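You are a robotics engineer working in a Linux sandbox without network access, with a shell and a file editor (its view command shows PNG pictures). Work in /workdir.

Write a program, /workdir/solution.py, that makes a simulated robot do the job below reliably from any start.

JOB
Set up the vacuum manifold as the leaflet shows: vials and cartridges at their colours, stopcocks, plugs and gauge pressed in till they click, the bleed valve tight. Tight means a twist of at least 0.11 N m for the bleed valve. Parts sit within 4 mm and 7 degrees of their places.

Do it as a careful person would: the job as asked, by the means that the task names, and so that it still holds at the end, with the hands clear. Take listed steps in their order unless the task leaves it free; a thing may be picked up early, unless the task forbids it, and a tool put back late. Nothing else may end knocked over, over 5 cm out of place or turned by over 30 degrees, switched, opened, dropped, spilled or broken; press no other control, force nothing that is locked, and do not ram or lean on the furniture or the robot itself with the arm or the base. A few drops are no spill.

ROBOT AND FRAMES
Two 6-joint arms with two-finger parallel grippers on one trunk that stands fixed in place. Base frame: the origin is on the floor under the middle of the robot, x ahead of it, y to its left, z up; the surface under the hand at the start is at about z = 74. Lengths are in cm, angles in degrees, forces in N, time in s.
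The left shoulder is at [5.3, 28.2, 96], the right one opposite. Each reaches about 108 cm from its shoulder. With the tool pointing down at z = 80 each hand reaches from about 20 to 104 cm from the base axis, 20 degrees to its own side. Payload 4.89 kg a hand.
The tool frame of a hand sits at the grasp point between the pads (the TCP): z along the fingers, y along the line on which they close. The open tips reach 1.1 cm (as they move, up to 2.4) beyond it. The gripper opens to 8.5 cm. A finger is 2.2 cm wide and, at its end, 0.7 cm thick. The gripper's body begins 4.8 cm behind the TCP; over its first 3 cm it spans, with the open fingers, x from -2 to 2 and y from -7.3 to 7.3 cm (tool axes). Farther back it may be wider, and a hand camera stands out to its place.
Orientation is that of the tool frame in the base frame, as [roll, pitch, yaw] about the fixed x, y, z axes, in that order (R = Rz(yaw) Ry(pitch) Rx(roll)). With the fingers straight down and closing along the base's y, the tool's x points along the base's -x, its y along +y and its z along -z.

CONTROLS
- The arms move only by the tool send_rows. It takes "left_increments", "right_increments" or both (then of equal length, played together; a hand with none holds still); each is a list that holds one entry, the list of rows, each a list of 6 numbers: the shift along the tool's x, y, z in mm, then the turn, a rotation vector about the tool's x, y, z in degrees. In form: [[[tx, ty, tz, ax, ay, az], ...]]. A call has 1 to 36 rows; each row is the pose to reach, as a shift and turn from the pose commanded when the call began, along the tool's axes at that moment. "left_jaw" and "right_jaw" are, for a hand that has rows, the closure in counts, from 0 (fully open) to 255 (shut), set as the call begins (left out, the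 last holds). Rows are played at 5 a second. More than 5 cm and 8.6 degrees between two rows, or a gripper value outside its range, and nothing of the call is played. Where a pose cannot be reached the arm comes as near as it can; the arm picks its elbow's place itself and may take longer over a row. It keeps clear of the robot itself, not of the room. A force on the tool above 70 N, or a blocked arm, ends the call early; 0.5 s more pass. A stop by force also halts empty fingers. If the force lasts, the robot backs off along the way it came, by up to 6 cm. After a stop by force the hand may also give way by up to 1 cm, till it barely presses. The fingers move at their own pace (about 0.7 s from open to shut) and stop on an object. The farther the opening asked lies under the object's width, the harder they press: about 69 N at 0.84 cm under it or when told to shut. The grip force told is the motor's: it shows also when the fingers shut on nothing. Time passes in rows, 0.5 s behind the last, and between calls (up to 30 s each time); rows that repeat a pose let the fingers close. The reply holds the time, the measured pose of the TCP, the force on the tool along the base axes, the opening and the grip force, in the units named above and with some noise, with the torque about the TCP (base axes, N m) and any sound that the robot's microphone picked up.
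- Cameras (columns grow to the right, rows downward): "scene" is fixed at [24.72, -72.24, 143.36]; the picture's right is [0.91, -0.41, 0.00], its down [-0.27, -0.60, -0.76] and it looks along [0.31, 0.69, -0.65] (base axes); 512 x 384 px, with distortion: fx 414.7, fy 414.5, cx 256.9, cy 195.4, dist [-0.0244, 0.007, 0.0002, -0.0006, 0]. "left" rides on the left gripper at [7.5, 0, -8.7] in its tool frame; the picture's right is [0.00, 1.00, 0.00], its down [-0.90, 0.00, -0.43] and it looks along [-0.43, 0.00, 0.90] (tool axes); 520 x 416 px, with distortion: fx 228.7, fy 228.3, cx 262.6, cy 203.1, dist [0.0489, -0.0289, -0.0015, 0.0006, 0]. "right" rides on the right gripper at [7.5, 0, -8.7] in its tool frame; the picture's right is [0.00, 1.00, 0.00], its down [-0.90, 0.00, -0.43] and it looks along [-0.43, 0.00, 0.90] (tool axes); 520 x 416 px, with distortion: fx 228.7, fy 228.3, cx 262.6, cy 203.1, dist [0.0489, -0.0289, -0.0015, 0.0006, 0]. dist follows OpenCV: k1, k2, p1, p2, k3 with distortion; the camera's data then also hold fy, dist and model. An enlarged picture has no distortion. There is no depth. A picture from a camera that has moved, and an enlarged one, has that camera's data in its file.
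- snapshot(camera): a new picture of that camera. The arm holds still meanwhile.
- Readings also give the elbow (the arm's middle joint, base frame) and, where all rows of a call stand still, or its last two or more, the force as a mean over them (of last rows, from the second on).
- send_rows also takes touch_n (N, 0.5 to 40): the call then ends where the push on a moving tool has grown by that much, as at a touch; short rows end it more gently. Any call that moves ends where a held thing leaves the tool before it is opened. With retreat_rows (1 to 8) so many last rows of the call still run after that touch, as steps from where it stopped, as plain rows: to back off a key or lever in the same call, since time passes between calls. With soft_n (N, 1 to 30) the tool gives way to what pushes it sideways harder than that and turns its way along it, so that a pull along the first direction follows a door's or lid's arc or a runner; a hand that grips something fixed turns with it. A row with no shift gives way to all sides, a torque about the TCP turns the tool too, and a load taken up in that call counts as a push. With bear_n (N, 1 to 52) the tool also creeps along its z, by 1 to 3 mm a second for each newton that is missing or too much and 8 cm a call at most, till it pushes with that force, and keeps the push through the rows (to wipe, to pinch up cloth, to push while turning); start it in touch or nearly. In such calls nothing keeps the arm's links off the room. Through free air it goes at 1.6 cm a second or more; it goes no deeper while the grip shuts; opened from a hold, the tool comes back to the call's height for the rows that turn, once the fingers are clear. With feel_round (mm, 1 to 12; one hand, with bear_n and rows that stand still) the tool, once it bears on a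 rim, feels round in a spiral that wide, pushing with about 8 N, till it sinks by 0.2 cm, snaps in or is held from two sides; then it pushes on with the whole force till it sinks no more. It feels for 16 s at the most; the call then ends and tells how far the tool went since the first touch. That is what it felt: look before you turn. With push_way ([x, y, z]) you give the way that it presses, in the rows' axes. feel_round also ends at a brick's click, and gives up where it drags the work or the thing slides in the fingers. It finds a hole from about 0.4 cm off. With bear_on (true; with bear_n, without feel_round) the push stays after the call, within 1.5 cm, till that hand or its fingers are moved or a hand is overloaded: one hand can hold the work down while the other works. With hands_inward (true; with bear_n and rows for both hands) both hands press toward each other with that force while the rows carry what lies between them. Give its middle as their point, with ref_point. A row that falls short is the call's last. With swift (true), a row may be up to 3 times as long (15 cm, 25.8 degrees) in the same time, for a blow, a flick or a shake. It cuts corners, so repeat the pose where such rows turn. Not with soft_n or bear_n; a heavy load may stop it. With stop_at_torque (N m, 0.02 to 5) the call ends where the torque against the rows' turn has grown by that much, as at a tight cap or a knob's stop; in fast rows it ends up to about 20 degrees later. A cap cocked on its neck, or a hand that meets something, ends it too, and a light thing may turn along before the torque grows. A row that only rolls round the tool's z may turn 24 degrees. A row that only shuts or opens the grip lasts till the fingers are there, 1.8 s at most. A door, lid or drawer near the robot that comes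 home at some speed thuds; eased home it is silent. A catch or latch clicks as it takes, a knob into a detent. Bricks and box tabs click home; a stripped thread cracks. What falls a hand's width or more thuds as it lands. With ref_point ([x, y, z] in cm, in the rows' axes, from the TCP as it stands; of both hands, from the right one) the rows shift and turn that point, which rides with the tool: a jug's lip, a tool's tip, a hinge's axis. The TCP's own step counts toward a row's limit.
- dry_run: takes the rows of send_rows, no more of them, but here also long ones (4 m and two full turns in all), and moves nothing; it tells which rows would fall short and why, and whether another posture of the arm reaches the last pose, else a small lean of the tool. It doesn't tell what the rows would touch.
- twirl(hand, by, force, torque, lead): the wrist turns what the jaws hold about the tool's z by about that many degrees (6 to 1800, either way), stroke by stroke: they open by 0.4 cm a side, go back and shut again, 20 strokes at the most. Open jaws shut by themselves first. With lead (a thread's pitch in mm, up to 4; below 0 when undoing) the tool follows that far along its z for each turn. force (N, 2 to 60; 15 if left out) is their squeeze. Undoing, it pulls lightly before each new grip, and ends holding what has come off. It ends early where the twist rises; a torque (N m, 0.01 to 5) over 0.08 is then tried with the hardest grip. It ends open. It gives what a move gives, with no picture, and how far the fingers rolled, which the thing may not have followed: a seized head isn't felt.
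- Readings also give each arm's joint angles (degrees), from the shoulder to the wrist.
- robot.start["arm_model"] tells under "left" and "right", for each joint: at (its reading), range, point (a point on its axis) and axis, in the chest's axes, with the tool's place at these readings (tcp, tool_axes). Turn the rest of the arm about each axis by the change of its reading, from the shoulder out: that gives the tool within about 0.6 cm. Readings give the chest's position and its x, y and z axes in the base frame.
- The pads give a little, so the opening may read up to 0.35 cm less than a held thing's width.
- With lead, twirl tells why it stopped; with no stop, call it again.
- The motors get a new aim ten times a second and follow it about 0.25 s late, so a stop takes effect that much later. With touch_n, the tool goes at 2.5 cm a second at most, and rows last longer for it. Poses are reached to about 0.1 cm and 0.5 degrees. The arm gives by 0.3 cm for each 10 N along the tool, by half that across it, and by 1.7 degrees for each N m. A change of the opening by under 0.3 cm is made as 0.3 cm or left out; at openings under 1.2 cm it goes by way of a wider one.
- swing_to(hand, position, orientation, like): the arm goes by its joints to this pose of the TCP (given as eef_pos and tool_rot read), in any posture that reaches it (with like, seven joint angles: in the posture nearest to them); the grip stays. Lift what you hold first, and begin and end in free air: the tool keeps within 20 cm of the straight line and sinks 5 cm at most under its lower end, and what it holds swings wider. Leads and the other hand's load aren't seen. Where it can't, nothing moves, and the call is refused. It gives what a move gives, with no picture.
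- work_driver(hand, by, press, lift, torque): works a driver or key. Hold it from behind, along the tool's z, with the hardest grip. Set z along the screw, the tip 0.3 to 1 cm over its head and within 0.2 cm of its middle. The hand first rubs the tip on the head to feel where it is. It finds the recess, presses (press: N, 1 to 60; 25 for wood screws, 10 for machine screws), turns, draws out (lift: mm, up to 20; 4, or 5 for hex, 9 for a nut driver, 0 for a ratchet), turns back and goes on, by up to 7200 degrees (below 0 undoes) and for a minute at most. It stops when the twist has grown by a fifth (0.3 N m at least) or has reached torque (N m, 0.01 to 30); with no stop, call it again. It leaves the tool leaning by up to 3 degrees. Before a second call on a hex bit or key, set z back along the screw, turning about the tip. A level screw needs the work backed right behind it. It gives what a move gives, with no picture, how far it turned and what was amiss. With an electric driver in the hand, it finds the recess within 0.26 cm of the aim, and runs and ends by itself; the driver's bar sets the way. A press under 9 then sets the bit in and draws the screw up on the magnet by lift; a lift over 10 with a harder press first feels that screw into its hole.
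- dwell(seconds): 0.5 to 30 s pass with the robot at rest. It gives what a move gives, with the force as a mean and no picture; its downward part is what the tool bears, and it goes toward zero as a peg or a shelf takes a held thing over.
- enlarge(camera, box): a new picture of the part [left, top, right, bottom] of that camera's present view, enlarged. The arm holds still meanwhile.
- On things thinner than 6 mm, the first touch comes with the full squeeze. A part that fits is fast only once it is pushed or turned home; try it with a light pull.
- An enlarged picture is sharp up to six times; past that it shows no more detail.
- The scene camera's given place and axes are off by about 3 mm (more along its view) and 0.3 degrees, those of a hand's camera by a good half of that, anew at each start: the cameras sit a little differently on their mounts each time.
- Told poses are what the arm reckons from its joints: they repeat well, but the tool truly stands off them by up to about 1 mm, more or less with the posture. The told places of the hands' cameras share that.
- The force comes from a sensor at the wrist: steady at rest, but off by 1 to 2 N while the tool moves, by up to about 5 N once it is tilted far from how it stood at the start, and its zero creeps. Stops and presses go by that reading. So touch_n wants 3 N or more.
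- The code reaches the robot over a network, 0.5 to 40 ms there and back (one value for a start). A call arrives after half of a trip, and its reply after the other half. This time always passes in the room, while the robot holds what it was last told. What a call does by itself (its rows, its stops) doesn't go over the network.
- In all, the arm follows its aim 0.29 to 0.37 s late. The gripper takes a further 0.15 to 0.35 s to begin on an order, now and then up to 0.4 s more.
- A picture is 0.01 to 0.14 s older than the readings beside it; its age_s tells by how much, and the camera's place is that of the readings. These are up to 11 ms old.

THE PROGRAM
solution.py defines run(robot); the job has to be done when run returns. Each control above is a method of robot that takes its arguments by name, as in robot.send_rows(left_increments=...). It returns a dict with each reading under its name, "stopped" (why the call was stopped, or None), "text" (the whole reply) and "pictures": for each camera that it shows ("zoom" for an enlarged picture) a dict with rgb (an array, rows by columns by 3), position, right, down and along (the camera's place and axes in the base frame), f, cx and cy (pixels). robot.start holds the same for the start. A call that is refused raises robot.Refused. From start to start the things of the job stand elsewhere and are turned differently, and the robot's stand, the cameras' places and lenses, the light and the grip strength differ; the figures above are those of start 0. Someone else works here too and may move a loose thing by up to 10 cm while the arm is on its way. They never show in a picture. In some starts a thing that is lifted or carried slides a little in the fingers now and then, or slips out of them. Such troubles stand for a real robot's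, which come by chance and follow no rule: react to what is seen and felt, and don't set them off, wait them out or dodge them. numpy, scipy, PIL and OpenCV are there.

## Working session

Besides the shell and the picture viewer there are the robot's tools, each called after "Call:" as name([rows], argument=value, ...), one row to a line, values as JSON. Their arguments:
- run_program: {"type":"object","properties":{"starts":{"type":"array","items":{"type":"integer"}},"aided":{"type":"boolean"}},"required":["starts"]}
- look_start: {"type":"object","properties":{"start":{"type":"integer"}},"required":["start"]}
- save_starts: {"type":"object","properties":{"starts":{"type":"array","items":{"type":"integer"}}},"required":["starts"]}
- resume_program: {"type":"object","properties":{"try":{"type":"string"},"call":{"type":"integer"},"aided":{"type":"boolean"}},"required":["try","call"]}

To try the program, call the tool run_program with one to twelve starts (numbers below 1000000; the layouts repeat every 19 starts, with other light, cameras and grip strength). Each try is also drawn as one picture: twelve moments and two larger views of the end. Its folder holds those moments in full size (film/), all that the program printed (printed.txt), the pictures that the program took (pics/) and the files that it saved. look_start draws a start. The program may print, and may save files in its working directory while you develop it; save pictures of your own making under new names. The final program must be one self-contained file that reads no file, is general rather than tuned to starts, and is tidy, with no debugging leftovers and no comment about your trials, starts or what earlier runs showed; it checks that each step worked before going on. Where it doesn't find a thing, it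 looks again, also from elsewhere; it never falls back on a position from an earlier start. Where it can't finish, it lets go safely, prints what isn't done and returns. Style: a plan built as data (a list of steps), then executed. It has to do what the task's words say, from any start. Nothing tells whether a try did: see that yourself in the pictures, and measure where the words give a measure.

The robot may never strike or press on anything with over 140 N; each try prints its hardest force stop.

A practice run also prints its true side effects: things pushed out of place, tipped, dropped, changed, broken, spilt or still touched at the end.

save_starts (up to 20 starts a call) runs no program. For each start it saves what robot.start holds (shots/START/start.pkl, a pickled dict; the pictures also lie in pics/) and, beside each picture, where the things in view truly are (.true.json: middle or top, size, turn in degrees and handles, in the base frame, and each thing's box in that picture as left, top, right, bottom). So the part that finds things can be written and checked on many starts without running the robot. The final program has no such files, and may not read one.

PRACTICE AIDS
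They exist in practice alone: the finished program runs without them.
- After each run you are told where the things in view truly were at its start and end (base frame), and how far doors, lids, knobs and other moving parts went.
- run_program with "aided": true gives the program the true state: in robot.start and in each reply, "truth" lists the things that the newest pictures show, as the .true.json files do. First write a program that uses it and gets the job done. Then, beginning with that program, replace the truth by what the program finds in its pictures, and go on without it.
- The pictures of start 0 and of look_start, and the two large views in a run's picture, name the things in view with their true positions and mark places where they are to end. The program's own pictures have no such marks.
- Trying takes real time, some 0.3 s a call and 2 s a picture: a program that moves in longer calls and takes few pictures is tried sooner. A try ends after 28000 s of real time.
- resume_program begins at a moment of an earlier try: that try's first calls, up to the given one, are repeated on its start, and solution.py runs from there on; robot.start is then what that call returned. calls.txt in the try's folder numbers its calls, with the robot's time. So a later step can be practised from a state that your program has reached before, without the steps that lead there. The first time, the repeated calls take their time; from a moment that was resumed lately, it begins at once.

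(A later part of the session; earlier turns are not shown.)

```bash
cd /workdir; cat src/b_*.py src/c_*.py
```

```text
# ------------------------------------------------------------------ seeing

def ramp(values, low, high):
    return np.clip((values - low) / (high - low), 0, 1)


def sample(image, at):
    """Interpolates an image at an array of (column, row) places."""
    flat = np.asarray(at, np.float32).reshape(-1, at.shape[-2], 2)
    out = cv2.remap(image, flat, None, cv2.INTER_LINEAR, borderMode=cv2.BORDER_REPLICATE)
    return out.reshape(at.shape[:-1] + image.shape[2:])


class View:
    """An undistorted picture with its camera's pose and the things that block its sight."""

    def __init__(self, picture, camera, balance=(1, 1, 1), blocks=()):
        self.picture, self.camera, self.blocks = picture, camera, list(blocks)
        self.f, self.centre = picture["f"], np.array([picture["cx"], picture["cy"]])
        self.raw, self.balance = picture["rgb"], np.float32(balance)
        self.size = np.array(self.raw.shape[1::-1])
        self.image = cv2.GaussianBlur(self.raw * self.balance / np.float32(255), (0, 0), 0.7)
        self._maps = {}

    def balanced(self, balance):
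        return View(self.picture, self.camera, balance, self.blocks)

    @property
    def eye(self):
        return self.camera.p

    def project(self, points):
        local = self.camera.local(points)
        return local[..., :2] / np.maximum(local[..., 2:], 0.1) * self.f + self.centre

    def scale(self, point):
        """Pixels for each cm at that point."""
        return self.f / max(self.camera.local(point)[2], 1.0)

    def shows(self, at, border=3):
        return ((at > border) & (at < self.size - 1 - border)).all(-1)

    def map(self, paint):
        """How much each pixel has of a paint; for light, dark and any, a measure of brightness."""
        if paint not in self._maps:
            if paint in ("any", "light", "dark"):
                value = np.log(self.image.min(2) * 0.5 + self.image.mean(2) * 0.5 + 0.04) * 2.5
                self._maps[paint] = -value if paint == "dark" else value
            else:
                hue, saturation, bright = cv2.split(cv2.cvtColor(self.image, cv2.COLOR_RGB2HSV))
                value = ramp(saturation * bright / (bright + 0.04), 0.2, 0.45)
                if paint != "colour":
                    middle, width = HUES[paint]
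                    value = value * ramp(np.abs(wrap(hue - middle)), width * 1.4, width * 0.7)
                self._maps[paint] = value.astype(np.float32)
        return self._maps[paint]

    def outline(self, thing, others=()):
        """The thing's edges in sight: points, their pixels, outward normals there, paints and lengths."""
        rows = thing.shape.outline(thing.pose.local(self.eye))
        points = thing.pose(rows[:, :3])
        at = self.project(points)
        keep = self.shows(at)
        sight = self.eye - thing.middle
        for other in itertools.chain(self.blocks, others):
            off = other.middle - thing.middle
            aside = np.linalg.norm(off - sight * np.clip(off @ sight / (sight @ sight), 0, 1))
            if aside < other.shape.reach + thing.shape.reach and keep.any():
                keep[keep] = ~other.hides(points[keep], self.eye, 0.1 if other in self.blocks else -0.03)
        rows, points, at = rows[keep], points[keep], at[keep]
        tangent = (self.project(points + 0.01 * rows[:, 3:6] @ thing.pose.R.T) - at) * 100
        outward = self.project(points + 0.01 * rows[:, 6:9] @ thing.pose.R.T) - at
        normal = unit(tangent[:, ::-1] * [1, -1])
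        normal *= np.where((normal * outward).sum(1) < 0, -1, 1)[:, None]
        lengths = rows[:, 10] * np.linalg.norm(tangent, axis=1) / self.scale(thing.middle)
        return points, at, normal, rows[:, 9].astype(int), lengths

    def contrast(self, inside, outside, paints):
        """From 0 to 1, how much the pairs of places look like the two sides of an edge of these paints."""
        result = np.zeros(inside.shape[:-1], np.float32)
        for index in np.unique(paints):
            rows, paint = paints == index, PAINTS[index]
            step = sample(self.map(paint), inside[rows]) - sample(self.map(paint), outside[rows])
            if paint in ("any", "light", "dark"):
                step = np.abs(step) if paint == "any" else np.maximum(step, -0.25 * step)
                step = step ** 2 / (step ** 2 + (0.35 if paint == "dark" else 0.22) ** 2)
            result[rows] = np.clip(step, 0, 1)
        return result

    def find_edges(self, at, normal, paints, reach):
        """Along each normal, the offset in pixels of the likeliest edge within reach, and its strength."""
        offsets = np.arange(-int(reach) - 3, int(reach) + 4, dtype=float)
        line = at[:, None] + offsets[:, None] * normal[:, None]
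        beside = (normal[:, ::-1] * [1, -1])[:, None]
        profile = sum(sample(self.image, line + k * beside) for k in (-1.2, 0, 1.2)) / 3
        slope = np.linalg.norm(profile[:, 2:] - profile[:, :-2], axis=2)
        before, here, after = slope[:, :-2], slope[:, 1:-1], slope[:, 2:]
        strength = self.contrast(line[:, :-4] - 0.5 * normal[:, None], line[:, 4:] + 0.5 * normal[:, None], paints)
        strength *= (here >= before) & (here > after)
        best = np.argmax(strength * np.sqrt(here) * np.exp(-(offsets[2:-2] / (reach + 1)) ** 2), 1)
        pick = np.arange(len(at)), best
        curve = np.minimum(before[pick] - 2 * here[pick] + after[pick], -1e-6)
        return offsets[2:-2][best] + np.clip((before[pick] - after[pick]) / (2 * curve), -0.5, 0.5), strength[pick]


FREE = (1.0, 1.0, 1.0, 20, 20, 20)
UPRIGHT = (1.0, 1.0, 1.0, 0.3, 0.3, 20)
LEVEL = (1.0, 1.0, 0.15, 0.1, 0.1, 20)


def fit(thing, views, others=(), slack=FREE, reaches=(0.4, 0.25, 0.15, 0.1, 0.08), frame=np.eye(3), pivot=None):
    """The thing, moved so that its outline lies on the edges in the views.

    slack says how far its pivot, or else its middle, may move along the frame's axes, and how far it may turn about them.
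    """
    prior, pivot = thing.pose, thing.shape.middle if pivot is None else pivot
    axes = np.kron(np.eye(2), frame)
    stiffness = axes @ np.diag(1 / np.r_[slack[:3], np.radians(slack[3:])] ** 2) @ axes.T
    for reach in reaches:
        rows, offsets, weights, centre = [], [], [], thing.pose(pivot)
        for view in views:
            points, at, normal, paints, lengths = view.outline(thing, others)
            if len(points) < 4:
                continue
            pixels = max(reach * view.scale(thing.middle), 1.5)
            offset, strength = view.find_edges(at, normal, paints, pixels)
            local = view.camera.local(points)
            across = np.c_[normal, -(normal * local[:, :2]).sum(1) / local[:, 2]] @ view.camera.R.T
            rows.append(np.c_[across, np.cross(points - centre, across)])
            offsets.append(offset * local[:, 2] / view.f)
            weights.append(strength * lengths / (0.02 ** 2 + (0.6 * local[:, 2] / view.f) ** 2))
        if not rows:
            break
        rows, offsets, weights = np.vstack(rows), np.hstack(offsets), np.hstack(weights)
        away = np.r_[centre - prior(pivot), Rotation.from_matrix(thing.pose.R @ prior.R.T).as_rotvec()]
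        step = np.zeros(6)
        for width in (0.8, 0.5, 0.35):
            weighted = rows.T * (weights / (1 + ((offsets - rows @ step) / (reach * width)) ** 2) ** 2)
            step = np.linalg.solve(weighted @ rows + stiffness, weighted @ offsets - stiffness @ away)
        thing = thing.at(thing.pose.turned(Rotation.from_rotvec(step[3:]).as_matrix(), centre).moved(step[:3]))
    return rate(thing, views, others)


def rate(thing, views, others=()):
    """Sets the thing's match, the share of its outline that the views bear out, and its score, the weight of it."""
    found = seen = whole = 0.0
    for view in views:
        whole += view.outline(thing)[4].sum()
        points, at, normal, paints, lengths = view.outline(thing, others)
        if len(points) >= 4:
            near = max(0.05 * view.scale(thing.middle), 1.1)
            offset, strength = view.find_edges(at, normal, paints, near * 1.5)
            found += (lengths * strength * np.exp(-(offset / (1.4 * near)) ** 4)).sum()
            seen += lengths.sum()
    thing.match, thing.score, thing.seen = found / max(seen, 0.55 * whole, 1.0), found - 0.3 * seen, seen
    return thing


def slide(thing, views, shifts, others=(), gap=0.14):
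    """A rough score of the thing for each of these shifts."""
    scores = np.zeros(len(shifts))
    for view in views:
        points, at, normal, paints, lengths = view.outline(thing, others)
        if len(points) >= 4:
            moved = at[:, None] + (view.project(thing.middle + shifts) - view.project(thing.middle))
            across = normal[:, None] * gap * view.scale(thing.middle)
            scores += lengths @ (view.contrast(moved - across, moved + across, paints) - 0.3)
    return scores


def grid(*ranges):
    """All combinations of the values from -half to half, for each (half, step)."""
    return np.array(list(itertools.product(*[np.arange(-half, half + 1e-6, step) for half, step in ranges])))


# --------------------------------------------------------------- searching

class Chart:
    """A grid on a level plane under the views, onto which their pictures are laid."""

    def __init__(self, views, cell):
        corners = []
        for view in views:
            rays = np.c_[(np.array([[0, 0], [0, 1], [1, 0], [1, 1]]) * view.size - view.centre) / view.f, np.ones(4)]
            rays = rays @ view.camera.R.T
            corners.append(view.eye + rays * (view.eye[2] - TABLE) / np.maximum(-rays[:, 2:], 0.5))
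        corners = np.vstack(corners)[:, :2]
        self.views, self.cell, self.origin = views, cell, corners.min(0)
        self.size = tuple(int(n) for n in np.ceil(np.ptp(corners, axis=0) / cell))

    def lay(self, view, image, z):
        """The image as it falls on the plane at height z (rows along y), and the part that it covers."""
        plane = np.c_[X * self.cell, Y * self.cell, np.r_[self.origin, z] - view.eye]
        lens = np.array([[view.f, 0, view.centre[0]], [0, view.f, view.centre[1]], [0, 0, 1]])
        warp, flags = lens @ view.camera.R.T @ plane, cv2.INTER_LINEAR | cv2.WARP_INVERSE_MAP
        return (cv2.warpPerspective(image, warp, self.size, flags=flags, borderMode=cv2.BORDER_REPLICATE),
                cv2.warpPerspective(np.ones(image.shape[:2], np.float32), warp, self.size, flags=flags))

    def mean(self, images, z, doubt=0.3):
        laid = [self.lay(view, image, z) for view, image in zip(self.views, images)]
        return sum(image * covered for image, covered in laid) / (sum(covered for _, covered in laid) + doubt)

    def grain(self, z):
        """The direction of edges on the plane, as the cosine and sine of twice their normal's angle."""
        total, count = 0, 0.3
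        for view in self.views:
            smooth = cv2.GaussianBlur(np.log(view.image + 0.05), (0, 0), 0.8)
            image, covered = self.lay(view, smooth, z)
            gx, gy = (cv2.Sobel(image, cv2.CV_32F, *order) / 4 for order in ((1, 0), (0, 1)))
            xx, yy, xy = (gx * gx).mean(2), (gy * gy).mean(2), (gx * gy).mean(2)
            total, count = total + np.stack([xx - yy, 2 * xy]) * covered / (xx + yy + 0.08 ** 2), count + covered
        return total / count

    def peaks(self, scores, apart, floor, most):
        """The best local maxima of a map or a stack of maps: their indices, and their places on the plane."""
        size = int(apart / self.cell) * 2 + 1
        found = np.argwhere((scores == ndimage.maximum_filter(scores, size)) & (scores > floor))
        found = found[np.argsort(-scores[tuple(found.T)])][:most]
        return [(tuple(index), self.origin + index[:-3:-1] * self.cell) for index in found]


def rectangles(chart, face, most):
    """Poses at which a shape's level face, a rectangle, fits the edges in the chart."""
    (x0, x1), (y0, y1) = face.x, face.y
    half = np.array([x1 - x0, y1 - y0]) / 2
    grain = chart.grain(TABLE + face.z)
    radius = int(np.linalg.norm(half) / chart.cell) + 3
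    cells = np.stack(np.meshgrid(*[np.arange(-radius, radius + 1) * chart.cell] * 2), 2)
    yaws = np.arange(-90, 90, 3)
    scores = []
    for yaw in yaws:
        off = np.abs(cells @ turn(Z, yaw)[:2, :2]) - half
        sides = np.exp(-(off / 0.25) ** 2) * (off[..., ::-1] < 0) / np.sqrt(half[::-1])
        template = np.float32((sides[..., 0] - sides[..., 1]) / sides.sum())
        aligned = np.float32(grain[0] * np.cos(np.radians(2 * yaw)) + grain[1] * np.sin(np.radians(2 * yaw)))
        scores.append(cv2.filter2D(aligned, -1, template, borderType=cv2.BORDER_CONSTANT))
    scores = np.array(scores)
    best, yaw_at = scores.max(0), yaws[scores.argmax(0)]
    if face.paint in HUES:
        paint = chart.mean([view.map(face.paint) for view in chart.views], TABLE + face.z)
        best = best * cv2.GaussianBlur(paint, (0, 0), half.min() / chart.cell)
    middle = np.array([x0 + x1, y0 + y1, 0]) / 2
    poses = []
    for index, place in chart.peaks(best, 1.0, 0.02, most):
        for flip in (0, 180) if abs(middle[1]) > 1 else (0,):
            R = turn(Z, yaw_at[index] + flip)
            poses.append(Pose(R, np.r_[place, TABLE] - R @ middle))
    return poses


def overlap(a, b):
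    """Whether two things would have to reach into each other."""
    if np.linalg.norm(a.middle - b.middle) > a.shape.reach + b.shape.reach:
        return False
    small, large = sorted((a, b), key=lambda thing: thing.shape.reach)
    return large.distance(small.pose(small.shape.core)).min() < 0.02


def choose(candidates, wanted, others, least, weight=0.6):
    """The best candidates that leave each other room, as many of each name as wanted."""
    chosen = []
    for thing in sorted(candidates, key=lambda c: -c.match * c.score):
        if (thing.match > least and thing.score > weight * min(thing.shape.reach, 5)
                and sum(c.name == thing.name for c in chosen) < wanted[thing.name]
                and not any(overlap(thing, other) for other in [*chosen, *others])):
            chosen.append(thing)
    return chosen


def find_large(names, views, others=()):
    """Finds those of the named things that stand level on the table."""
    chart = Chart(views, 0.2)
    candidates = []
    for name in names:
        for pose in rectangles(chart, SHAPES[name].face, 4):
            thing = Thing(name, pose)
            if not any(overlap(thing, other) for other in others):
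                candidates.append(fit(thing, views, others, LEVEL))
    return choose(candidates, dict.fromkeys(names, 1), others, 0.35)


def find_leaflet(tank, views):
    """The leaflet leans back behind the tank; it is found by its foot."""
    chart = Chart(views, 0.2)
    behind = lambda place: tank.pose.local(place)[0] > 12
    candidates = []
    for pose in rectangles(chart, SHAPES["leaflet"].face, 12):
        if behind(pose.p) and angle(pose.R[:, 0], tank.pose.R[:, 0]) < 45:
            thing = Thing("leaflet", pose @ Pose(turn(Y, LEAFLET_LEAN)))
            shifts = grid((1.0, 0.25), (4.0, 0.25), (0, 1)) @ pose.R.T
            thing = thing.at(thing.pose.moved(shifts[slide(thing, views, shifts, gap=0.3).argmax()]))
            candidates.append(fit(thing, views, (), (1, 1, 0.2, 0.3, 0.3, 5), (0.8, 0.5, 0.3, 0.2, 0.1), frame=pose.R))
    return choose(candidates, {"leaflet": 1}, (), 0.3)


MARKS = {"stopcock": ((0.9, 0, 3.0), 0.4), "plug": ((0, 0, 2.2), 0.4), "valve": ((0, 0, 2.4), 0.4),
         "gauge": ((0, 0, 3.5), 1.4), "vial": ((0, 0, 5.5), 0.6), "cartridge": ((0, 0, 4.9), 0.6),
         "lid": ((0, 0, 3.2), 0.4), "carrier": ((0, 0, 6.6), 0.8)}
LARGE = ("lid", "carrier")


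def paint_of(name):
    return {"stopcock": "orange", "valve": "red", "plug": "dark", "gauge": "detail", "lid": "blue", "carrier": "blue"}.get(name, name.split()[0])


def spots(view, paint, known):
    """The places in a view that stand out by a paint, or by edges that no known thing has: strength and direction."""
    cm = view.scale(np.r_[view.eye[:2], TABLE])
    light = view.map("light")
    if paint == "detail":
        covered = np.zeros(light.shape, np.uint8)
        for thing in known:
            cv2.fillConvexPoly(covered, cv2.convexHull(np.int32(view.project(thing.pose(thing.shape.hull)))), 1)
        gx, gy = (cv2.Sobel(light, cv2.CV_32F, *order) / 4 for order in ((1, 0), (0, 1)))
        weight = (1 - cv2.dilate(covered, np.ones((int(0.8 * cm) | 1,) * 2))) / (gx * gx + gy * gy + 0.2 ** 2)
        xx, yy, xy = (cv2.GaussianBlur(np.float32(a * b * weight), (0, 0), 1.4 * cm, borderType=cv2.BORDER_CONSTANT)
                      for a, b in ((gx, gx), (gy, gy), (gx, gy)))
        image = 4 * (xx + yy - np.hypot(xx - yy, 2 * xy))
    elif paint == "dark":
        bar = np.ones((1, int(3.8 * cm) | 1), np.uint8)
        around = np.minimum(*(cv2.morphologyEx(light, cv2.MORPH_CLOSE, kernel) for kernel in (bar, bar.T)))
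        image = ramp(np.minimum(around, np.percentile(light, 60)) - light, 0.6, 2.0) * (1 - view.map("colour"))
        image = cv2.GaussianBlur(np.float32(image), (0, 0), 0.5 * cm) ** 2
    else:
        image = cv2.GaussianBlur(view.map(paint), (0, 0), 0.4 * cm)
    peaks = np.argwhere((image == ndimage.maximum_filter(image, int(1.5 * cm) | 1)) & (image > 0.1))
    return [(image[row, column], view.camera.R @ unit(np.r_[([column, row] - view.centre) / view.f, 1]))
            for row, column in peaks if view.shows(np.array([column, row]), 0.5 * cm)]


def attitudes(kind, tilts):
    """Rotations in which a part may rest, with its axis tilted so far from the vertical."""
    if kind in LARGE:
        return [turn(Z, yaw) @ turn(X, dip) @ turn(Y, tilt) for yaw in range(0, 360, 6) for dip in (-10, 0, 10) for tilt in tilts]
    result = []
    for tilt in tilts:
        upright = tilt in (0, 180)
        rolls = (0,) if kind != "stopcock" else range(0, 360, 30) if upright else (-70, 70, 180)
        result += [turn(Z, yaw) @ turn(Y, tilt) @ turn(Z, roll)
                   for yaw in ((0,) if upright else range(0, 360, 15)) for roll in rolls]
    return result


def best_of(name, poses, shifts, views, others):
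    """The part, fitted from those of the poses that suit the views best."""
    thing = Thing(name, poses[0])
    views = sorted((v for v in views if v.shows(v.project(thing.middle), 10)),
                   key=lambda v: np.linalg.norm(v.eye - thing.middle))[:5]
    others = [o for o in others if o.distance(thing.middle[None])[0] < 8 + thing.shape.reach]
    gap, most, reaches = (0.4, 12, (1.0, 0.7, 0.5)) if name in LARGE else (0.14, 3, ())
    ranked = []
    for pose in poses:
        scores = slide(thing.at(pose), views, shifts, others, gap)
        ranked.append((scores.max(), pose.moved(shifts[scores.argmax()])))
    ranked.sort(key=lambda pair: -pair[0])
    fitted = [fit(thing.at(pose), views, others, UPRIGHT if abs(pose.R[2, 2]) > 0.99 and name not in LARGE else FREE,
                  (*reaches, 0.3, 0.2, 0.12, 0.08)) for _, pose in ranked[:most]]
    return [t for t in fitted if t.bottom > TABLE - max(0.4, 0.08 * t.shape.reach)]


def on_ray(name, eye, ray, floor, stances, views, others):
    """Candidates for a part over the floor whose marked piece lies on the ray from eye."""
    kind = name.split()[-1]
    mark, wide = MARKS[kind]
    poses = []
    for tilts, lift in stances:
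        for R in attitudes(kind, tilts):
            height = floor + lift + (R @ mark)[2] - (SHAPES[name].hull @ R[2]).min()
            poses.append(Pose(R, eye + ray * (height - eye[2]) / ray[2] - R @ mark))
    shifts = grid((wide, 0.2), (wide, 0.2), (0.5, 0.5)) @ np.array([X, Y, ray / ray[2]])
    return best_of(name, poses, shifts, views, others)


def floor_on(eye, ray, things):
    """The height at which a ray ends on the lid or on the table; None if one of the things is in the way."""
    floor = TABLE
    for lid in things:
        top = lid.pose(Z * LID_TOP)[2]
        if lid.name == "lid" and lid.distance((eye + ray * (top - eye[2]) / ray[2])[None])[0] < 0.2:
            floor = top
    end = (eye + ray * (floor + 0.4 - eye[2]) / ray[2])[None]
    return None if any(thing.hides(end, eye, 0.3)[0] for thing in things) else floor


def standing(name, foot, rise, views, others):
    """Candidates for a part that stands in a hole, with its tip at the foot or up to so much above it."""
    poses = [Pose(R, foot + Z * rise / 2) for R in attitudes(name.split()[-1], (0,))]
    return best_of(name, poses, grid((0.15, 0.15), (0.15, 0.15), (rise / 2, 0.2)), views, others)


def rack_of(name):
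    return name.split()[-1].replace("valve", "gauge") + " rack"


def rack_floor(name):
    """How high above the table the tip of a part is that stands in its rack."""
    return {"valve": 1.0, "gauge": 0.8, "vial": 0.5}.get(name.split()[-1], 0.75)


def find_tucked(name, views, others):
    """Finds a part that lies along a rack, half under its top, where its marked piece may be hidden."""
    candidates, shifts = [], grid((0.2, 0.2), (2.2, 0.2), (0, 1))
    turns = [turn(Y, 19) @ turn(X, tilt) for tilt in (90, -90)]
    for rack, side, y in itertools.product([o for o in others if o.kind == "rack"], (0, 180), (-6, -2, 2, 6)):
        if abs(y) < rack.shape.high[1] - 1:
            poses = [rack.pose @ Pose(turn(Z, side)) @ Pose(R, (x, y, 1.05) - R @ (Z * SHAPES[name].middle))
                     for R in turns for x in (-1.9, -2.3, -2.7)]
            candidates += best_of(name, poses, shifts @ rack.pose.R.T, views, others)
    return choose(candidates, {name: 1}, others, 0.62, 2.0)


def crossings(views, paint, wide, others):
    """Points off the known things in which several views show a paint, the best borne out first."""
    rays = [[(strength, ray) for strength, ray in spots(view, paint, ())] for view in views]
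    heights, found = np.arange(TABLE + 0.3, TABLE + 22, 0.15), []
    for view, own in zip(views, rays):
        for _, ray in own:
            line = view.eye + np.outer((heights - view.eye[2]) / ray[2], ray)
            votes = sum(np.max([min(strength, 0.5) * np.exp(-(np.linalg.norm(np.cross(line - other.eye, way), axis=1) / wide) ** 2)
                                for strength, way in theirs], axis=0) for other, theirs in zip(views, rays) if theirs)
            found.append((votes.max(), line[votes.argmax()]))
    points = []
    for votes, point in sorted(found, key=lambda pair: -pair[0]):
        if (votes > 0.6 and all(np.linalg.norm(point - other) > 2 for other in points)
                and all(thing.distance(point[None])[0] > 0.15 for thing in others)):
            points.append(point)
    return points


def find_fallen(name, views, others):
    """Finds a part that has come to rest in any attitude, on the table or on top of something."""
    kind, candidates = name.split()[-1], []
    mark, wide = MARKS[kind]
    tilts = range(0, 140, 15) if name in LARGE else (0, 15, 30, 55, 72, 90, 108, 125, 155, 180)
    for point in crossings(views, paint_of(name), wide, others)[:4]:
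        poses = [Pose(R, point - R @ mark) for R in attitudes(kind, tilts)]
        poses = [pose for pose in poses if pose(SHAPES[name].hull)[:, 2].min() > TABLE - 1.5]
        if poses:
            candidates += best_of(name, poses, grid((wide, wide / 3), (wide, wide / 3), (0.4, 0.4)), views, others)
        if choose(candidates, {name: 1}, others, 0.62, 2.0):
            break
    return candidates


USUAL = (((0, 90, 180), 0.4),)
UNUSUAL = (((30, 55, 72, 108, 125, 155), 0.4), ((0, 72, 90, 108), 1.8), ((90,), 3.2))


def find_small(wanted, views, others, holes=()):
    """Finds small parts: in their racks, in the other holes given, or however they rest; wanted says how many of each."""
    holes = [*holes, *[(name, rack.pose([*hole.at, 0.45]), 0.4) for name in wanted for rack in others
                       if rack.name == rack_of(name) for hole in rack.shape.holes]]
    candidates = [thing for name, foot, rise in holes if name in wanted for thing in standing(name, foot, rise, views, others)]
    found = choose(candidates, wanted, others, 0.45, 1.2)

    def missing():
        return {name: count - sum(t.name == name for t in found) for name, count in wanted.items()}

    solid = [o for o in others if o.kind != "rack"]
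    for paint in dict.fromkeys(paint_of(name) for name in wanted):
        rays = sorted(((strength, view.eye, ray) for view in views for strength, ray in spots(view, paint, [*others, *found])),
                      key=lambda r: -r[0])
        for stances, patience in ((USUAL, 12), (UNUSUAL, 4)):
            for _, eye, ray in rays:
                names = [name for name, count in missing().items() if count and paint_of(name) == paint]
                if names and patience and (floor := floor_on(eye, ray, solid + found)):
                    new = [t for name in names for t in on_ray(name, eye, ray, floor, stances, views, [*others, *found])]
                    sure = choose(new, missing(), [*others, *found], 0.62, 2.0)[:1]
                    found, candidates, patience = found + sure, candidates + new, patience - (not sure)
    if missing().get("stopcock"):
        found += find_tucked("stopcock", views, [*others, *found])
    for name in [name for name, count in missing().items() if count]:
        candidates += find_fallen(name, views, [*others, *found])
    return found + choose(candidates, missing(), [*others, *found], 0.42)
```

```bash
cd /workdir; cat src/d_*.py src/e_*.py
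```

```text
# ---------------------------------------------------------------- the arms

OPEN = 8.5
GIVE = np.array([0.015, 0.015, 0.03])
DOWN = np.diag([-1.0, 1.0, -1.0])
MOUNT = Pose(turn(Y, -25.53) @ turn(Z, 90), (7.5, 0, -8.7))
WIDE = 132, 30, 392, 238
FINGER_BOXES = (100, 220, 230, 324), (295, 220, 425, 324)


class Trouble(Exception):
    """A step can't go on as it was planned."""


def tip_at(gap):
    """How far the fingertips reach beyond the TCP at this opening."""
    return np.sqrt(5.75 ** 2 - (gap / 2 - 0.57) ** 2) - 3.3


@functools.lru_cache(None)
def hand_shape(gap):
    """The gripper in the tool's frame; its hull takes in the camera too."""
    half, tip = gap / 2, tip_at(gap)
    pieces = [Box(span(2.0), span(3.8), (-10, -4.8), None), Box(span(2.0), span(6.3 + 0.12 * gap), (-9.5, -5.8), None),
              Box((-5.4, -2.0), span(2.2), (-11.8, -8.1), None), Rod(3.8, (-20, -9.5), None)]
    for s in (-1, 1):
        for wide, inner, outer, back, front in ((1.1, 0, 0.7, 3.75, 0), (0.75, 0.7, 1.4, 3.75, 0.8), (1.4, 0.3, 2.1, 4.4, 3.5),
                                                (1.6, 0.8, 3.2, 5.1, 4.4), (1.95, 1.5, 4.0, tip + 5.8, 5.1)):
            pieces.append(Box(span(wide), sorted((s * (half + inner), s * (half + outer))), (tip - back, tip - front), None))
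    shape, camera = Shape(pieces), Shape([Box((2.0, 9.8), span(2.2), (-11.2, -8.1), None)])
    fine, coarse = shape.skin(0.4), shape.skin(1.2)
    points = np.vstack([fine[fine[:, 2] > tip - 3], coarse[coarse[:, 2] <= tip - 3], camera.skin(1.2)])
    shape.hull = points[shape.distance(points) > -0.01]
    return shape


def finger_shape():
    """The edges of the open fingers that a hand's camera sees."""
    shape = Shape([Box((0, 0), (0, 0), (0, 0), None)])
    rows = []
    for s in (-1, 1):
        for a, b, outward, paint in (((1.1, 4.405, 0.7), (1.1, 4.405, -2.56), -Y, "light"),
                                     ((1.1, 4.89, -0.9), (1.1, 4.89, -2.56), Y, "light"),
                                     ((1.1, 4.455, -2.66), (1.1, 4.84, -2.66), -Z, "light"),
                                     ((-0.7, 4.27, 1.1), (0.7, 4.27, 1.1), Z, "dark"),
                                     ((-1.1, 4.27, 0.7), (-1.1, 4.27, -1.9), -X, "dark")):
            a, b, outward = np.array([a, b, outward]) * [1, s, 1]
            rows += [np.r_[a + (b - a) * share, unit(b - a), unit(MOUNT.p - a), outward,
                           PAINTS.index(paint), np.linalg.norm(b - a) / 12, 1] for share in (np.arange(12) + 0.5) / 12]
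    shape.edges = np.array(rows)
    return shape


def clearance(points, things, far=3.0):
    """How far the points keep from the things, up to far."""
    least, columns = far, np.ascontiguousarray(points.T)
    for thing in things:
        shape, pose = thing.shape, thing.pose
        off = pose.R.T @ columns - (pose.p @ pose.R + shape.middle)[:, None]
        inside = np.abs(off) < ((shape.high - shape.low) / 2 + least)[:, None]
        near = inside[0] & inside[1] & inside[2]
        if near.any():
            least = min(least, shape.distance(off[:, near].T + shape.middle).min())
        if least <= 0:
            break
    return least


class Chain:
    """An arm's joints, by the robot's own model of them."""

    def __init__(self, model, chest):
        self.live = np.linalg.norm(model["axis"], axis=1) > 0.5
        self.home, self.limits = np.array(model["at"])[self.live], np.array(model["range"])[self.live]
        self.axes = unit(np.array(model["axis"])[self.live]) @ chest.R.T
        self.points = chest(np.array(model["point"])[self.live])
        self.tool = chest @ Pose(np.array(model["tool_axes"]).T, model["tcp"])

    def place(self, joints):
        """The tool's pose, and a point and the direction of each joint's axis."""
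        moved, points, axes = Pose(), [], []
        turns = Rotation.from_rotvec(self.axes * np.radians(joints - self.home)[:, None]).as_matrix()
        for point, axis, R in zip(self.points, self.axes, turns):
            points.append(moved(point))
            axes.append(moved.R @ axis)
            moved = moved @ Pose(R, point - R @ point)
        return moved @ self.tool, np.array(points), np.array(axes)

    def solve(self, pose):
        """The joint angles for a pose, in the arm's usual posture and clear of their limits; or None."""
        joints = self.home.copy()
        level = swing(pose.R[:, 2], self.tool.R[:, 2]) @ pose.R
        joints[-1] += heading(self.tool.R.T @ level[:, 0]) * np.sign(self.axes[-1] @ self.tool.R[:, 2])
        for _ in range(25):
            now, points, axes = self.place(joints)
            error = np.r_[pose.p - now.p, 30 * Rotation.from_matrix(pose.R @ now.R.T).as_rotvec()]
            if np.linalg.norm(error) < 0.03:
                joints[-1] = wrap(joints[-1])
                inside = (joints > self.limits[:, 0] + 6) & (joints < self.limits[:, 1] - 6)
                return joints if inside.all() and joints[2] > 14 and 15 < joints[4] < 165 else None
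            slopes = np.c_[np.cross(axes, now.p - points), 30 * axes]
            step = np.degrees(slopes @ np.linalg.solve(slopes.T @ slopes + np.eye(6), error))
            joints += step * min(1, 25 / np.abs(step).max())
        return None

    def links(self, joints):
        """Points along the middle of the forearm and the wrist."""
        _, (*_, elbow, first, second, flange), axes = self.place(joints)
        points = elbow, first, second, second + axes[4] * (axes[4] @ (flange - second)), flange
        return np.vstack([np.linspace(a, b, 8) for a, b in zip(points, points[1:])])


class Arm:
    def __init__(self, robot, side):
        self.robot, self.side, self.sign = robot, side, 1 if side == "left" else -1
        start = robot.start
        self.chain = Chain(start["arm_model"][side], Pose(np.array(start["chest axes"]).T, start["chest position"]))
        self.clicked, self.tried, self.tare = False, [], np.zeros(3)
        self.read(start)
        self.lens, self.mount, self.balance = start["pictures"][side], MOUNT, np.ones(3)
        self.held = self.held_gap = self.dropped = None
        self.parking = Pose(DOWN, (46, 58 * self.sign, 106))

    @property
    def parked(self):
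        return self.pose.apart(self.parking)[0] < 2

    @property
    def part(self):
        """The held part, where it is now."""
        return self.held.at(self.pose @ self.held.pose)

    def holding(self, pose):
        """The pose of the tool that puts the held part at this pose."""
        return pose @ self.held.pose.inverse()

    def read(self, reply):
        reading = lambda name: np.array(reply[f"{self.side}_{name}"], float)
        self.pose = Pose(Rotation.from_euler("xyz", reading("tool_rot"), degrees=True).as_matrix(), reading("eef_pos"))
        self.gap, self.squeeze = float(reading("finger_gap")), float(reading("grasp_force"))
        self.force, self.torque = reading("ft_force"), reading("wrist_torque")
        self.joints = reading("joint angles")[self.chain.live]
        self.clicked |= any(sound in str(reply.get("heard")) for sound in ("snap", "click"))
        return reply

    def send(self, poses, gap=None, **options):
        """Plays the poses as rows, until one call is stopped."""
        if gap is not None:
            options[f"{self.side}_jaw"] = int(np.clip(round(255 * (1 - gap / OPEN)), 0, 255))
        for first in range(0, len(poses), 36):
            steps = [self.pose.inverse() @ pose for pose in poses[first:first + 36]]
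            rows = [np.r_[10 * s.p, Rotation.from_matrix(s.R).as_rotvec(degrees=True)].tolist() for s in steps]
            reply = self.read(self.robot.send_rows(**{f"{self.side}_increments": [rows]}, **options))
            if self.held and (self.squeeze < 5 or self.gap < 0.25):
                self.dropped, self.held = self.part, None
                raise Trouble(f"the {self.dropped.name} slipped out of the fingers")
            if self.held and abs(self.gap - self.held_gap) > 0.25:
                self.held_gap = self.gap
                raise Trouble(f"the {self.held.name} has turned in the fingers")
            if reply["stopped"]:
                break
        return reply

    def follow(self, corners, pace=3.5, **options):
        """Moves in straight lines through the poses, by so many cm a row, and slower toward the end."""
        poses = [self.pose]
        for pose in corners:
            distance, degrees = poses[-1].apart(pose)
            count = max(1, int(np.ceil(max(distance / pace, degrees / 7))))
            poses += [poses[-1].toward(pose, (k + 1) / count) for k in range(count)]
        return self.send(poses[1:-1] + [poses[-2].toward(poses[-1], 0.7), poses[-1], poses[-1]], **options)

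    def move(self, *corners, **options):
        """Like follow, through free air."""
        reply = self.follow(corners, **options)
        if not reply["stopped"] and self.pose.apart(corners[-1])[0] > 0.12:
            reply = self.follow(corners[-1:], **options)
        if reply["stopped"] or self.pose.apart(corners[-1])[0] > 0.8:
            raise Trouble(f"the {self.side} arm was stopped short ({reply['stopped']})")

    def grip(self, gap):
        self.send([self.pose] * 3, gap)

    @property
    def load(self):
        return self.force - self.tare

    def lean(self, push):
        """Shifts the tool by as much as brings it nearer to pushing straight down with this force; tells whether the arm is free."""
        reply = self.send([self.pose.moved(self.pose.R @ (GIVE * ((self.load - push * Z) @ self.pose.R)))] * 3)
        return not reply["stopped"] and "leant on" not in reply["text"]

    def room(self, pose, things, gap, held=None, far=3.0):
        """How far the hand at this pose, with what it holds, keeps from the things."""
        points = hand_shape(round(gap, 1)).hull
        if held:
            points = np.vstack([points, held.pose(held.shape.hull)])
        near = [t for t in things if np.linalg.norm(t.middle - pose.p) < t.shape.reach + 22 + far]
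        return clearance(pose(points), near, far)

    def reach(self, pose, things):
        """The joint angles for a pose if the arm keeps off itself, the trunk, the table and the things there; or None."""
        joints = self.chain.solve(pose)
        if joints is not None and 25 < joints[4] < 140:
            links = self.chain.links(joints)
            off_trunk = (links[:, 0] + np.maximum(links[:, 2] - 92, 0)).min() > 23
            if off_trunk and links[:, 2].min() > TABLE + 10.3 and clearance(links, things, 9) > 8:
                return joints
        return None

    def route(self, goal, things):
        """A free way to the goal: up, across by the joints, and down."""
        carried = hand_shape(round(self.gap, 1)).hull
        if self.held:
            carried = np.vstack([carried, self.held.pose(self.held.shape.hull)])
        here = self.pose
        tight = min(self.room(pose, things, self.gap, self.held) for pose in (here, goal))
        for height, back in itertools.product((6, 11, 16, 23, 29), (0, 0.6)):
            ends = [pose.moved((Z - back * X) * max(TABLE + height - pose(carried)[:, 2].min(), 0)) for pose in (here, goal)]
            first, last = (self.chain.solve(pose) for pose in ends)
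            if last is None:
                continue
            first = self.joints if first is None else np.r_[first[:-1], self.joints[-1] + wrap(first[-1] - self.joints[-1])]
            count = int(max(np.abs(last - first).max() / 12, ends[0].apart(ends[1])[0] / 5)) + 1
            across = [self.chain.place(joints)[0] for joints in np.linspace(first, last, count + 1)[1:-1]]
            upright = [a.toward(b, share) for a, b in ((here, ends[0]), (goal, ends[1])) for share in (0.25, 0.5, 0.75, 1)]
            if (all(self.room(pose, things, self.gap, self.held) > min(tight - 0.1, 0.8) for pose in upright)
                    and all(pose(carried)[:, 2].min() > TABLE + 4 and self.room(pose, things, self.gap, self.held) > 2
                            for pose in across)):
                return [pose for pose in [ends[0], *across, ends[1]] if pose.apart(here)[0] + pose.apart(here)[1] > 0.3] + [goal]
        raise Trouble(f"the {self.side} arm finds no free way")

    def travel(self, goal, things, **options):
        self.move(*self.route(goal, things), **options)

    def picture(self, box):
        return self.robot.enlarge(camera=self.side, box=[int(v) for v in box])["pictures"]["zoom"]

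    def look(self, box=WIDE):
        blocks = [Thing("hand", self.pose, hand_shape(round(self.gap, 1)))] + ([self.part] if self.held else [])
        return View(self.picture(box), self.pose @ self.mount, self.balance, blocks)

    def look_at(self, point, half):
        """A view that is enlarged to show so many cm round the point."""
        local = (self.pose @ self.mount).local(point)
        size = np.array(self.lens["rgb"].shape[1::-1])
        at = local[:2] / local[2] * self.lens["f"] + [self.lens["cx"], self.lens["cy"]]
        reach = size * np.clip(half * self.lens["f"] / local[2] / size[1], 0.09, 0.3)
        at = np.clip(at, reach, size - reach)
        return self.look(np.r_[at - reach, at + reach])

    def calibrate(self):
        """Finds how the camera truly sits on the hand from the open fingers, and its colour cast from the table."""
        pictures = [self.picture(box) for box in FINGER_BOXES]
        views = [View(picture, MOUNT) for picture in pictures]
        fingers = Thing("fingers", Pose(), finger_shape())
        shifts, scores = grid(*[(0.6, 0.06)] * 3), 0
        for view in views:
            points, _, normal, paints, lengths = view.outline(fingers)
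            at, across = view.project(points[:, None] + shifts), 4 * normal[:, None]
            scores = scores + lengths @ view.contrast(at - across, at + across, paints)
        fingers = fit(fingers.at(Pose(p=shifts[scores.argmax()])), views, (), (1, 1, 1, 0.2, 0.2, 0.3), (0.08, 0.06, 0.04, 0.04))
        if fingers.match > 0.3:
            self.mount = fingers.pose.inverse() @ MOUNT


# --------------------------------------------------- what is on the table

RACKS = ("vial rack", "cartridge rack", "stopcock rack", "plug rack", "gauge rack")
PARTS = {"valve": 1, "stopcock": 4, "plug": 2, **{f"{c} {kind}": 1 for kind in ("vial", "cartridge") for c in COLOURS},
         "gauge": 1, "lid": 1, "carrier": 1}


def slack_of(thing):
    if abs(thing.axis[2]) < 0.999 and thing.name != "leaflet":
        return FREE
    return (1.0, 1.0, 0.15, 0.5, 0.5, 20) if thing.shape.reach > 5 else UPRIGHT


def read_strip(tank, views):
    """Where each colour is on the strip, as a place along the tank."""
    points = tank.pose([[-4.6, y, PLATE_TOP] for y in SLOTS])
    votes = {colour: np.zeros(4) for colour in COLOURS}
    for view, colour in itertools.product(views, COLOURS):
        at = view.project(points)
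        votes[colour] += sample(view.map(colour), at) * view.shows(at) * ~tank.hides(points, view.eye, -0.04)
    order = max(itertools.permutations(COLOURS), key=lambda order: sum(votes[c][k] for k, c in enumerate(order)))
    return dict(zip(order, SLOTS))


class Bench:
    """The arms, and where things are: the fixed and the placed ones, and the parts that are still loose."""

    def __init__(self, robot):
        self.robot = robot
        self.arms = {side: Arm(robot, side) for side in ("right", "left")}
        self.fixed, self.loose, self.wanted = [], [], dict(PARTS)
        self.placed, self.last_seen, self.holes = {}, {}, []
        self.strip = self.area = self.taken_from = None
        self.detours = 0

    def things(self, *but):
        return [thing for thing in self.fixed + self.loose if thing not in but]

    def named(self, name):
        return [thing for thing in self.fixed if thing.name == name]

    def missing(self):
        counts = {name: count - sum(t.name == name for t in self.loose) for name, count in self.wanted.items()}
        return {name: count for name, count in counts.items() if count > 0}

    def settle(self, part, label):
        """Notes that a part is at its place."""
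        if part.name in LARGE and part.pose.R[:, 0] @ self.named("tank")[0].pose.R[:, 0] < 0:
            part.pose = part.pose @ Pose(turn(Z, 180))
        self.wanted[part.name] -= 1
        self.placed[label] = part
        self.loose.remove(part)
        self.fixed.append(part)

    def doubt(self, label):
        """Counts a placed part as loose again, so that it is looked at anew."""
        if part := self.placed.pop(label, None):
            self.wanted[part.name] += 1
            part.looked_at_by = None
            self.fixed.remove(part)
            self.loose.append(part)

    def arms_for(self, point):
        """The arms, the handier one for this place first."""
        return sorted(self.arms.values(), key=lambda arm: -arm.sign * (point[1] + 10 * arm.sign * (not arm.parked)))

    def park(self, arm):
        if not arm.parked:
            arm.travel(arm.parking, self.things(), pace=4.8)

    def use(self, arm):
        """Gives an arm the table to itself."""
        for other in self.arms.values():
            if other is not arm:
                self.park(other)
        return arm

    def sweep(self, arm, height, offset=0):
        """Views from above of an arm's half of the table."""
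        views = []
        for row, y in enumerate((48, 28, 8)):
            for x in (42, 56, 70, 83)[::-1 if row % 2 else 1]:
                pose = Pose(DOWN, (x + offset, (y + offset) * arm.sign, TABLE + height))
                if arm.chain.solve(pose) is not None and arm.room(pose, self.things(), arm.gap) > 2:
                    arm.travel(pose, self.things(), pace=4.8)
                    views.append(arm.look())
        return views

    def survey(self):
        """The first look at everything."""
        self.fixed, self.loose, views = [], [], []
        for arm in self.arms.values():
            self.use(arm).travel(Pose(DOWN, (56, 40 * arm.sign, 104)), ())
            arm.calibrate()
            raw = self.sweep(arm, 30.5)
            grey = np.median(np.vstack([view.raw[::8, ::8].reshape(-1, 3) for view in raw]), axis=0)
            arm.balance = grey.mean() / grey
            views += [view.balanced(arm.balance) for view in raw]
        for offset in (7, -6):
            self.fixed += find_large(["tank"], views)
            if self.fixed:
                break
            views = [view for arm in self.arms.values() for view in self.sweep(self.use(arm), 31, offset)]
        if not self.fixed:
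            raise Trouble("the tank isn't seen")
        self.strip = read_strip(self.fixed[0], views)
        self.fixed += find_leaflet(self.fixed[0], views)
        self.search(views, LARGE)
        self.fixed += find_large(RACKS, views, self.things())
        self.search(views, PARTS)
        self.area = cv2.convexHull(np.float32([thing.pose.p[:2] for thing in self.things()]))
        return True

    def search(self, views, names):
        """Looks in the views for those of the named parts that are missing."""
        wanted = {name: count for name, count in self.missing().items() if name in names}
        for name in [name for name in LARGE if wanted.pop(name, 0)]:
            found = find_large([name], views, self.things())
            if all(thing.match < 0.7 for thing in found):
                found += choose(find_fallen(name, views, self.things()), {name: 1}, (), 0.35)
            self.loose += sorted(found, key=lambda thing: thing.score)[-1:]
        if wanted:
            self.loose += find_small(wanted, views, self.things(), self.holes)

    def views_of(self, arm, point, half, count=3):
        """Close views of a place from several sides, enlarged to show so many cm round it."""
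        views, things = [], self.things()
        for x, y in ((-2, 9), (-11, 0), (-2, -9), (-12, 10), (-12, -10), (5, 0), (-19, 4), (-19, -6)):
            for height in (14, 20, 27):
                z = max(TABLE + height, point[2] + height - 4, point[2] + 1.5 * half - 7)
                pose = Pose(DOWN, (point[0] + x + 7.5, point[1] + y * arm.sign, z))
                if len(views) < count and arm.reach(pose, things) is not None and arm.room(pose, things, arm.gap) > 2.5:
                    arm.travel(pose, things)
                    views.append(arm.look_at(point, half))
                    break
        return views

    def refit(self, arm, things, views):
        """Fits those of the things anew that the views show well; gives the ones that aren't there any more."""
        gone = []
        for thing in things:
            showing = [view for view in views if view.shows(view.project(thing.middle), 25) or thing.shape.reach > 5]
            if len(showing) >= 2:
                again = fit(thing, showing, self.things(thing), slack_of(thing))
                if again.match > 0.4:
                    thing.pose, thing.match, thing.looked_at_by = again.pose, again.match, arm
                elif again.seen > 3 * thing.shape.reach and not thing.fast:
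                    gone.append(thing)
        return gone

    def measure(self, arm, base, point):
        """Measures with an arm's own camera where a base is, and the others of its kind."""
        views = self.views_of(arm, point, 11)
        self.refit(arm, [thing for thing in self.fixed if thing.kind == base.kind], views)

    def study(self, part):
        """Takes a close look at a loose part and at those around it."""
        arm = self.use(self.arms_for(part.middle)[0])
        views = self.views_of(arm, part.middle, max(10, part.shape.reach))
        near = [thing for thing in self.loose if thing is part or thing.shape.reach < 5 and thing.distance(part.middle[None])[0] < 9]
        part.looked_at_by = arm
        gone = self.refit(arm, near, views)
        if part not in gone and part.match < 0.75 and part.name not in LARGE:
            for rival in find_small({part.name: 1}, views, self.things(part), self.holes):
                if overlap(rival, part) and rival.match > part.match + 0.03:
                    part.pose, part.match = rival.pose, rival.match
        part.pose = part.pose.moved(Z * max(TABLE - part.bottom, 0))
        for thing in gone:
            self.loose.remove(thing)
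            self.last_seen[thing.name] = thing.middle
        self.search(views, [thing.name for thing in gone])

    def look_round(self):
        """Looks for the parts that have gone, round where they were last seen."""
        while self.last_seen:
            name, place = self.last_seen.popitem()
            if name in self.missing():
                arm = self.use(self.arms_for(place)[0])
                self.search(self.views_of(arm, np.r_[place[:2], TABLE + 3], 19, 5), [name])

    def look_everywhere(self, name):
        for height, offset in ((30, 6), (24, -5)):
            for arm in self.arms_for(self.fixed[0].middle):
                if not any(thing.name == name for thing in self.loose):
                    self.search(self.sweep(self.use(arm), height, offset), [name])

    def find(self, name):
        """The loose parts of a name, after a close look at each."""
        for _ in range(9):
            self.look_round()
            self.look_everywhere(name)
            parts = [thing for thing in self.loose if thing.name == name]
            unsure = [part for part in parts if not part.looked_at_by]
            if not unsure:
                break
            self.study(unsure[0])
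        if unsure or not parts:
            raise Trouble(f"no {name} is found")
        return parts
```

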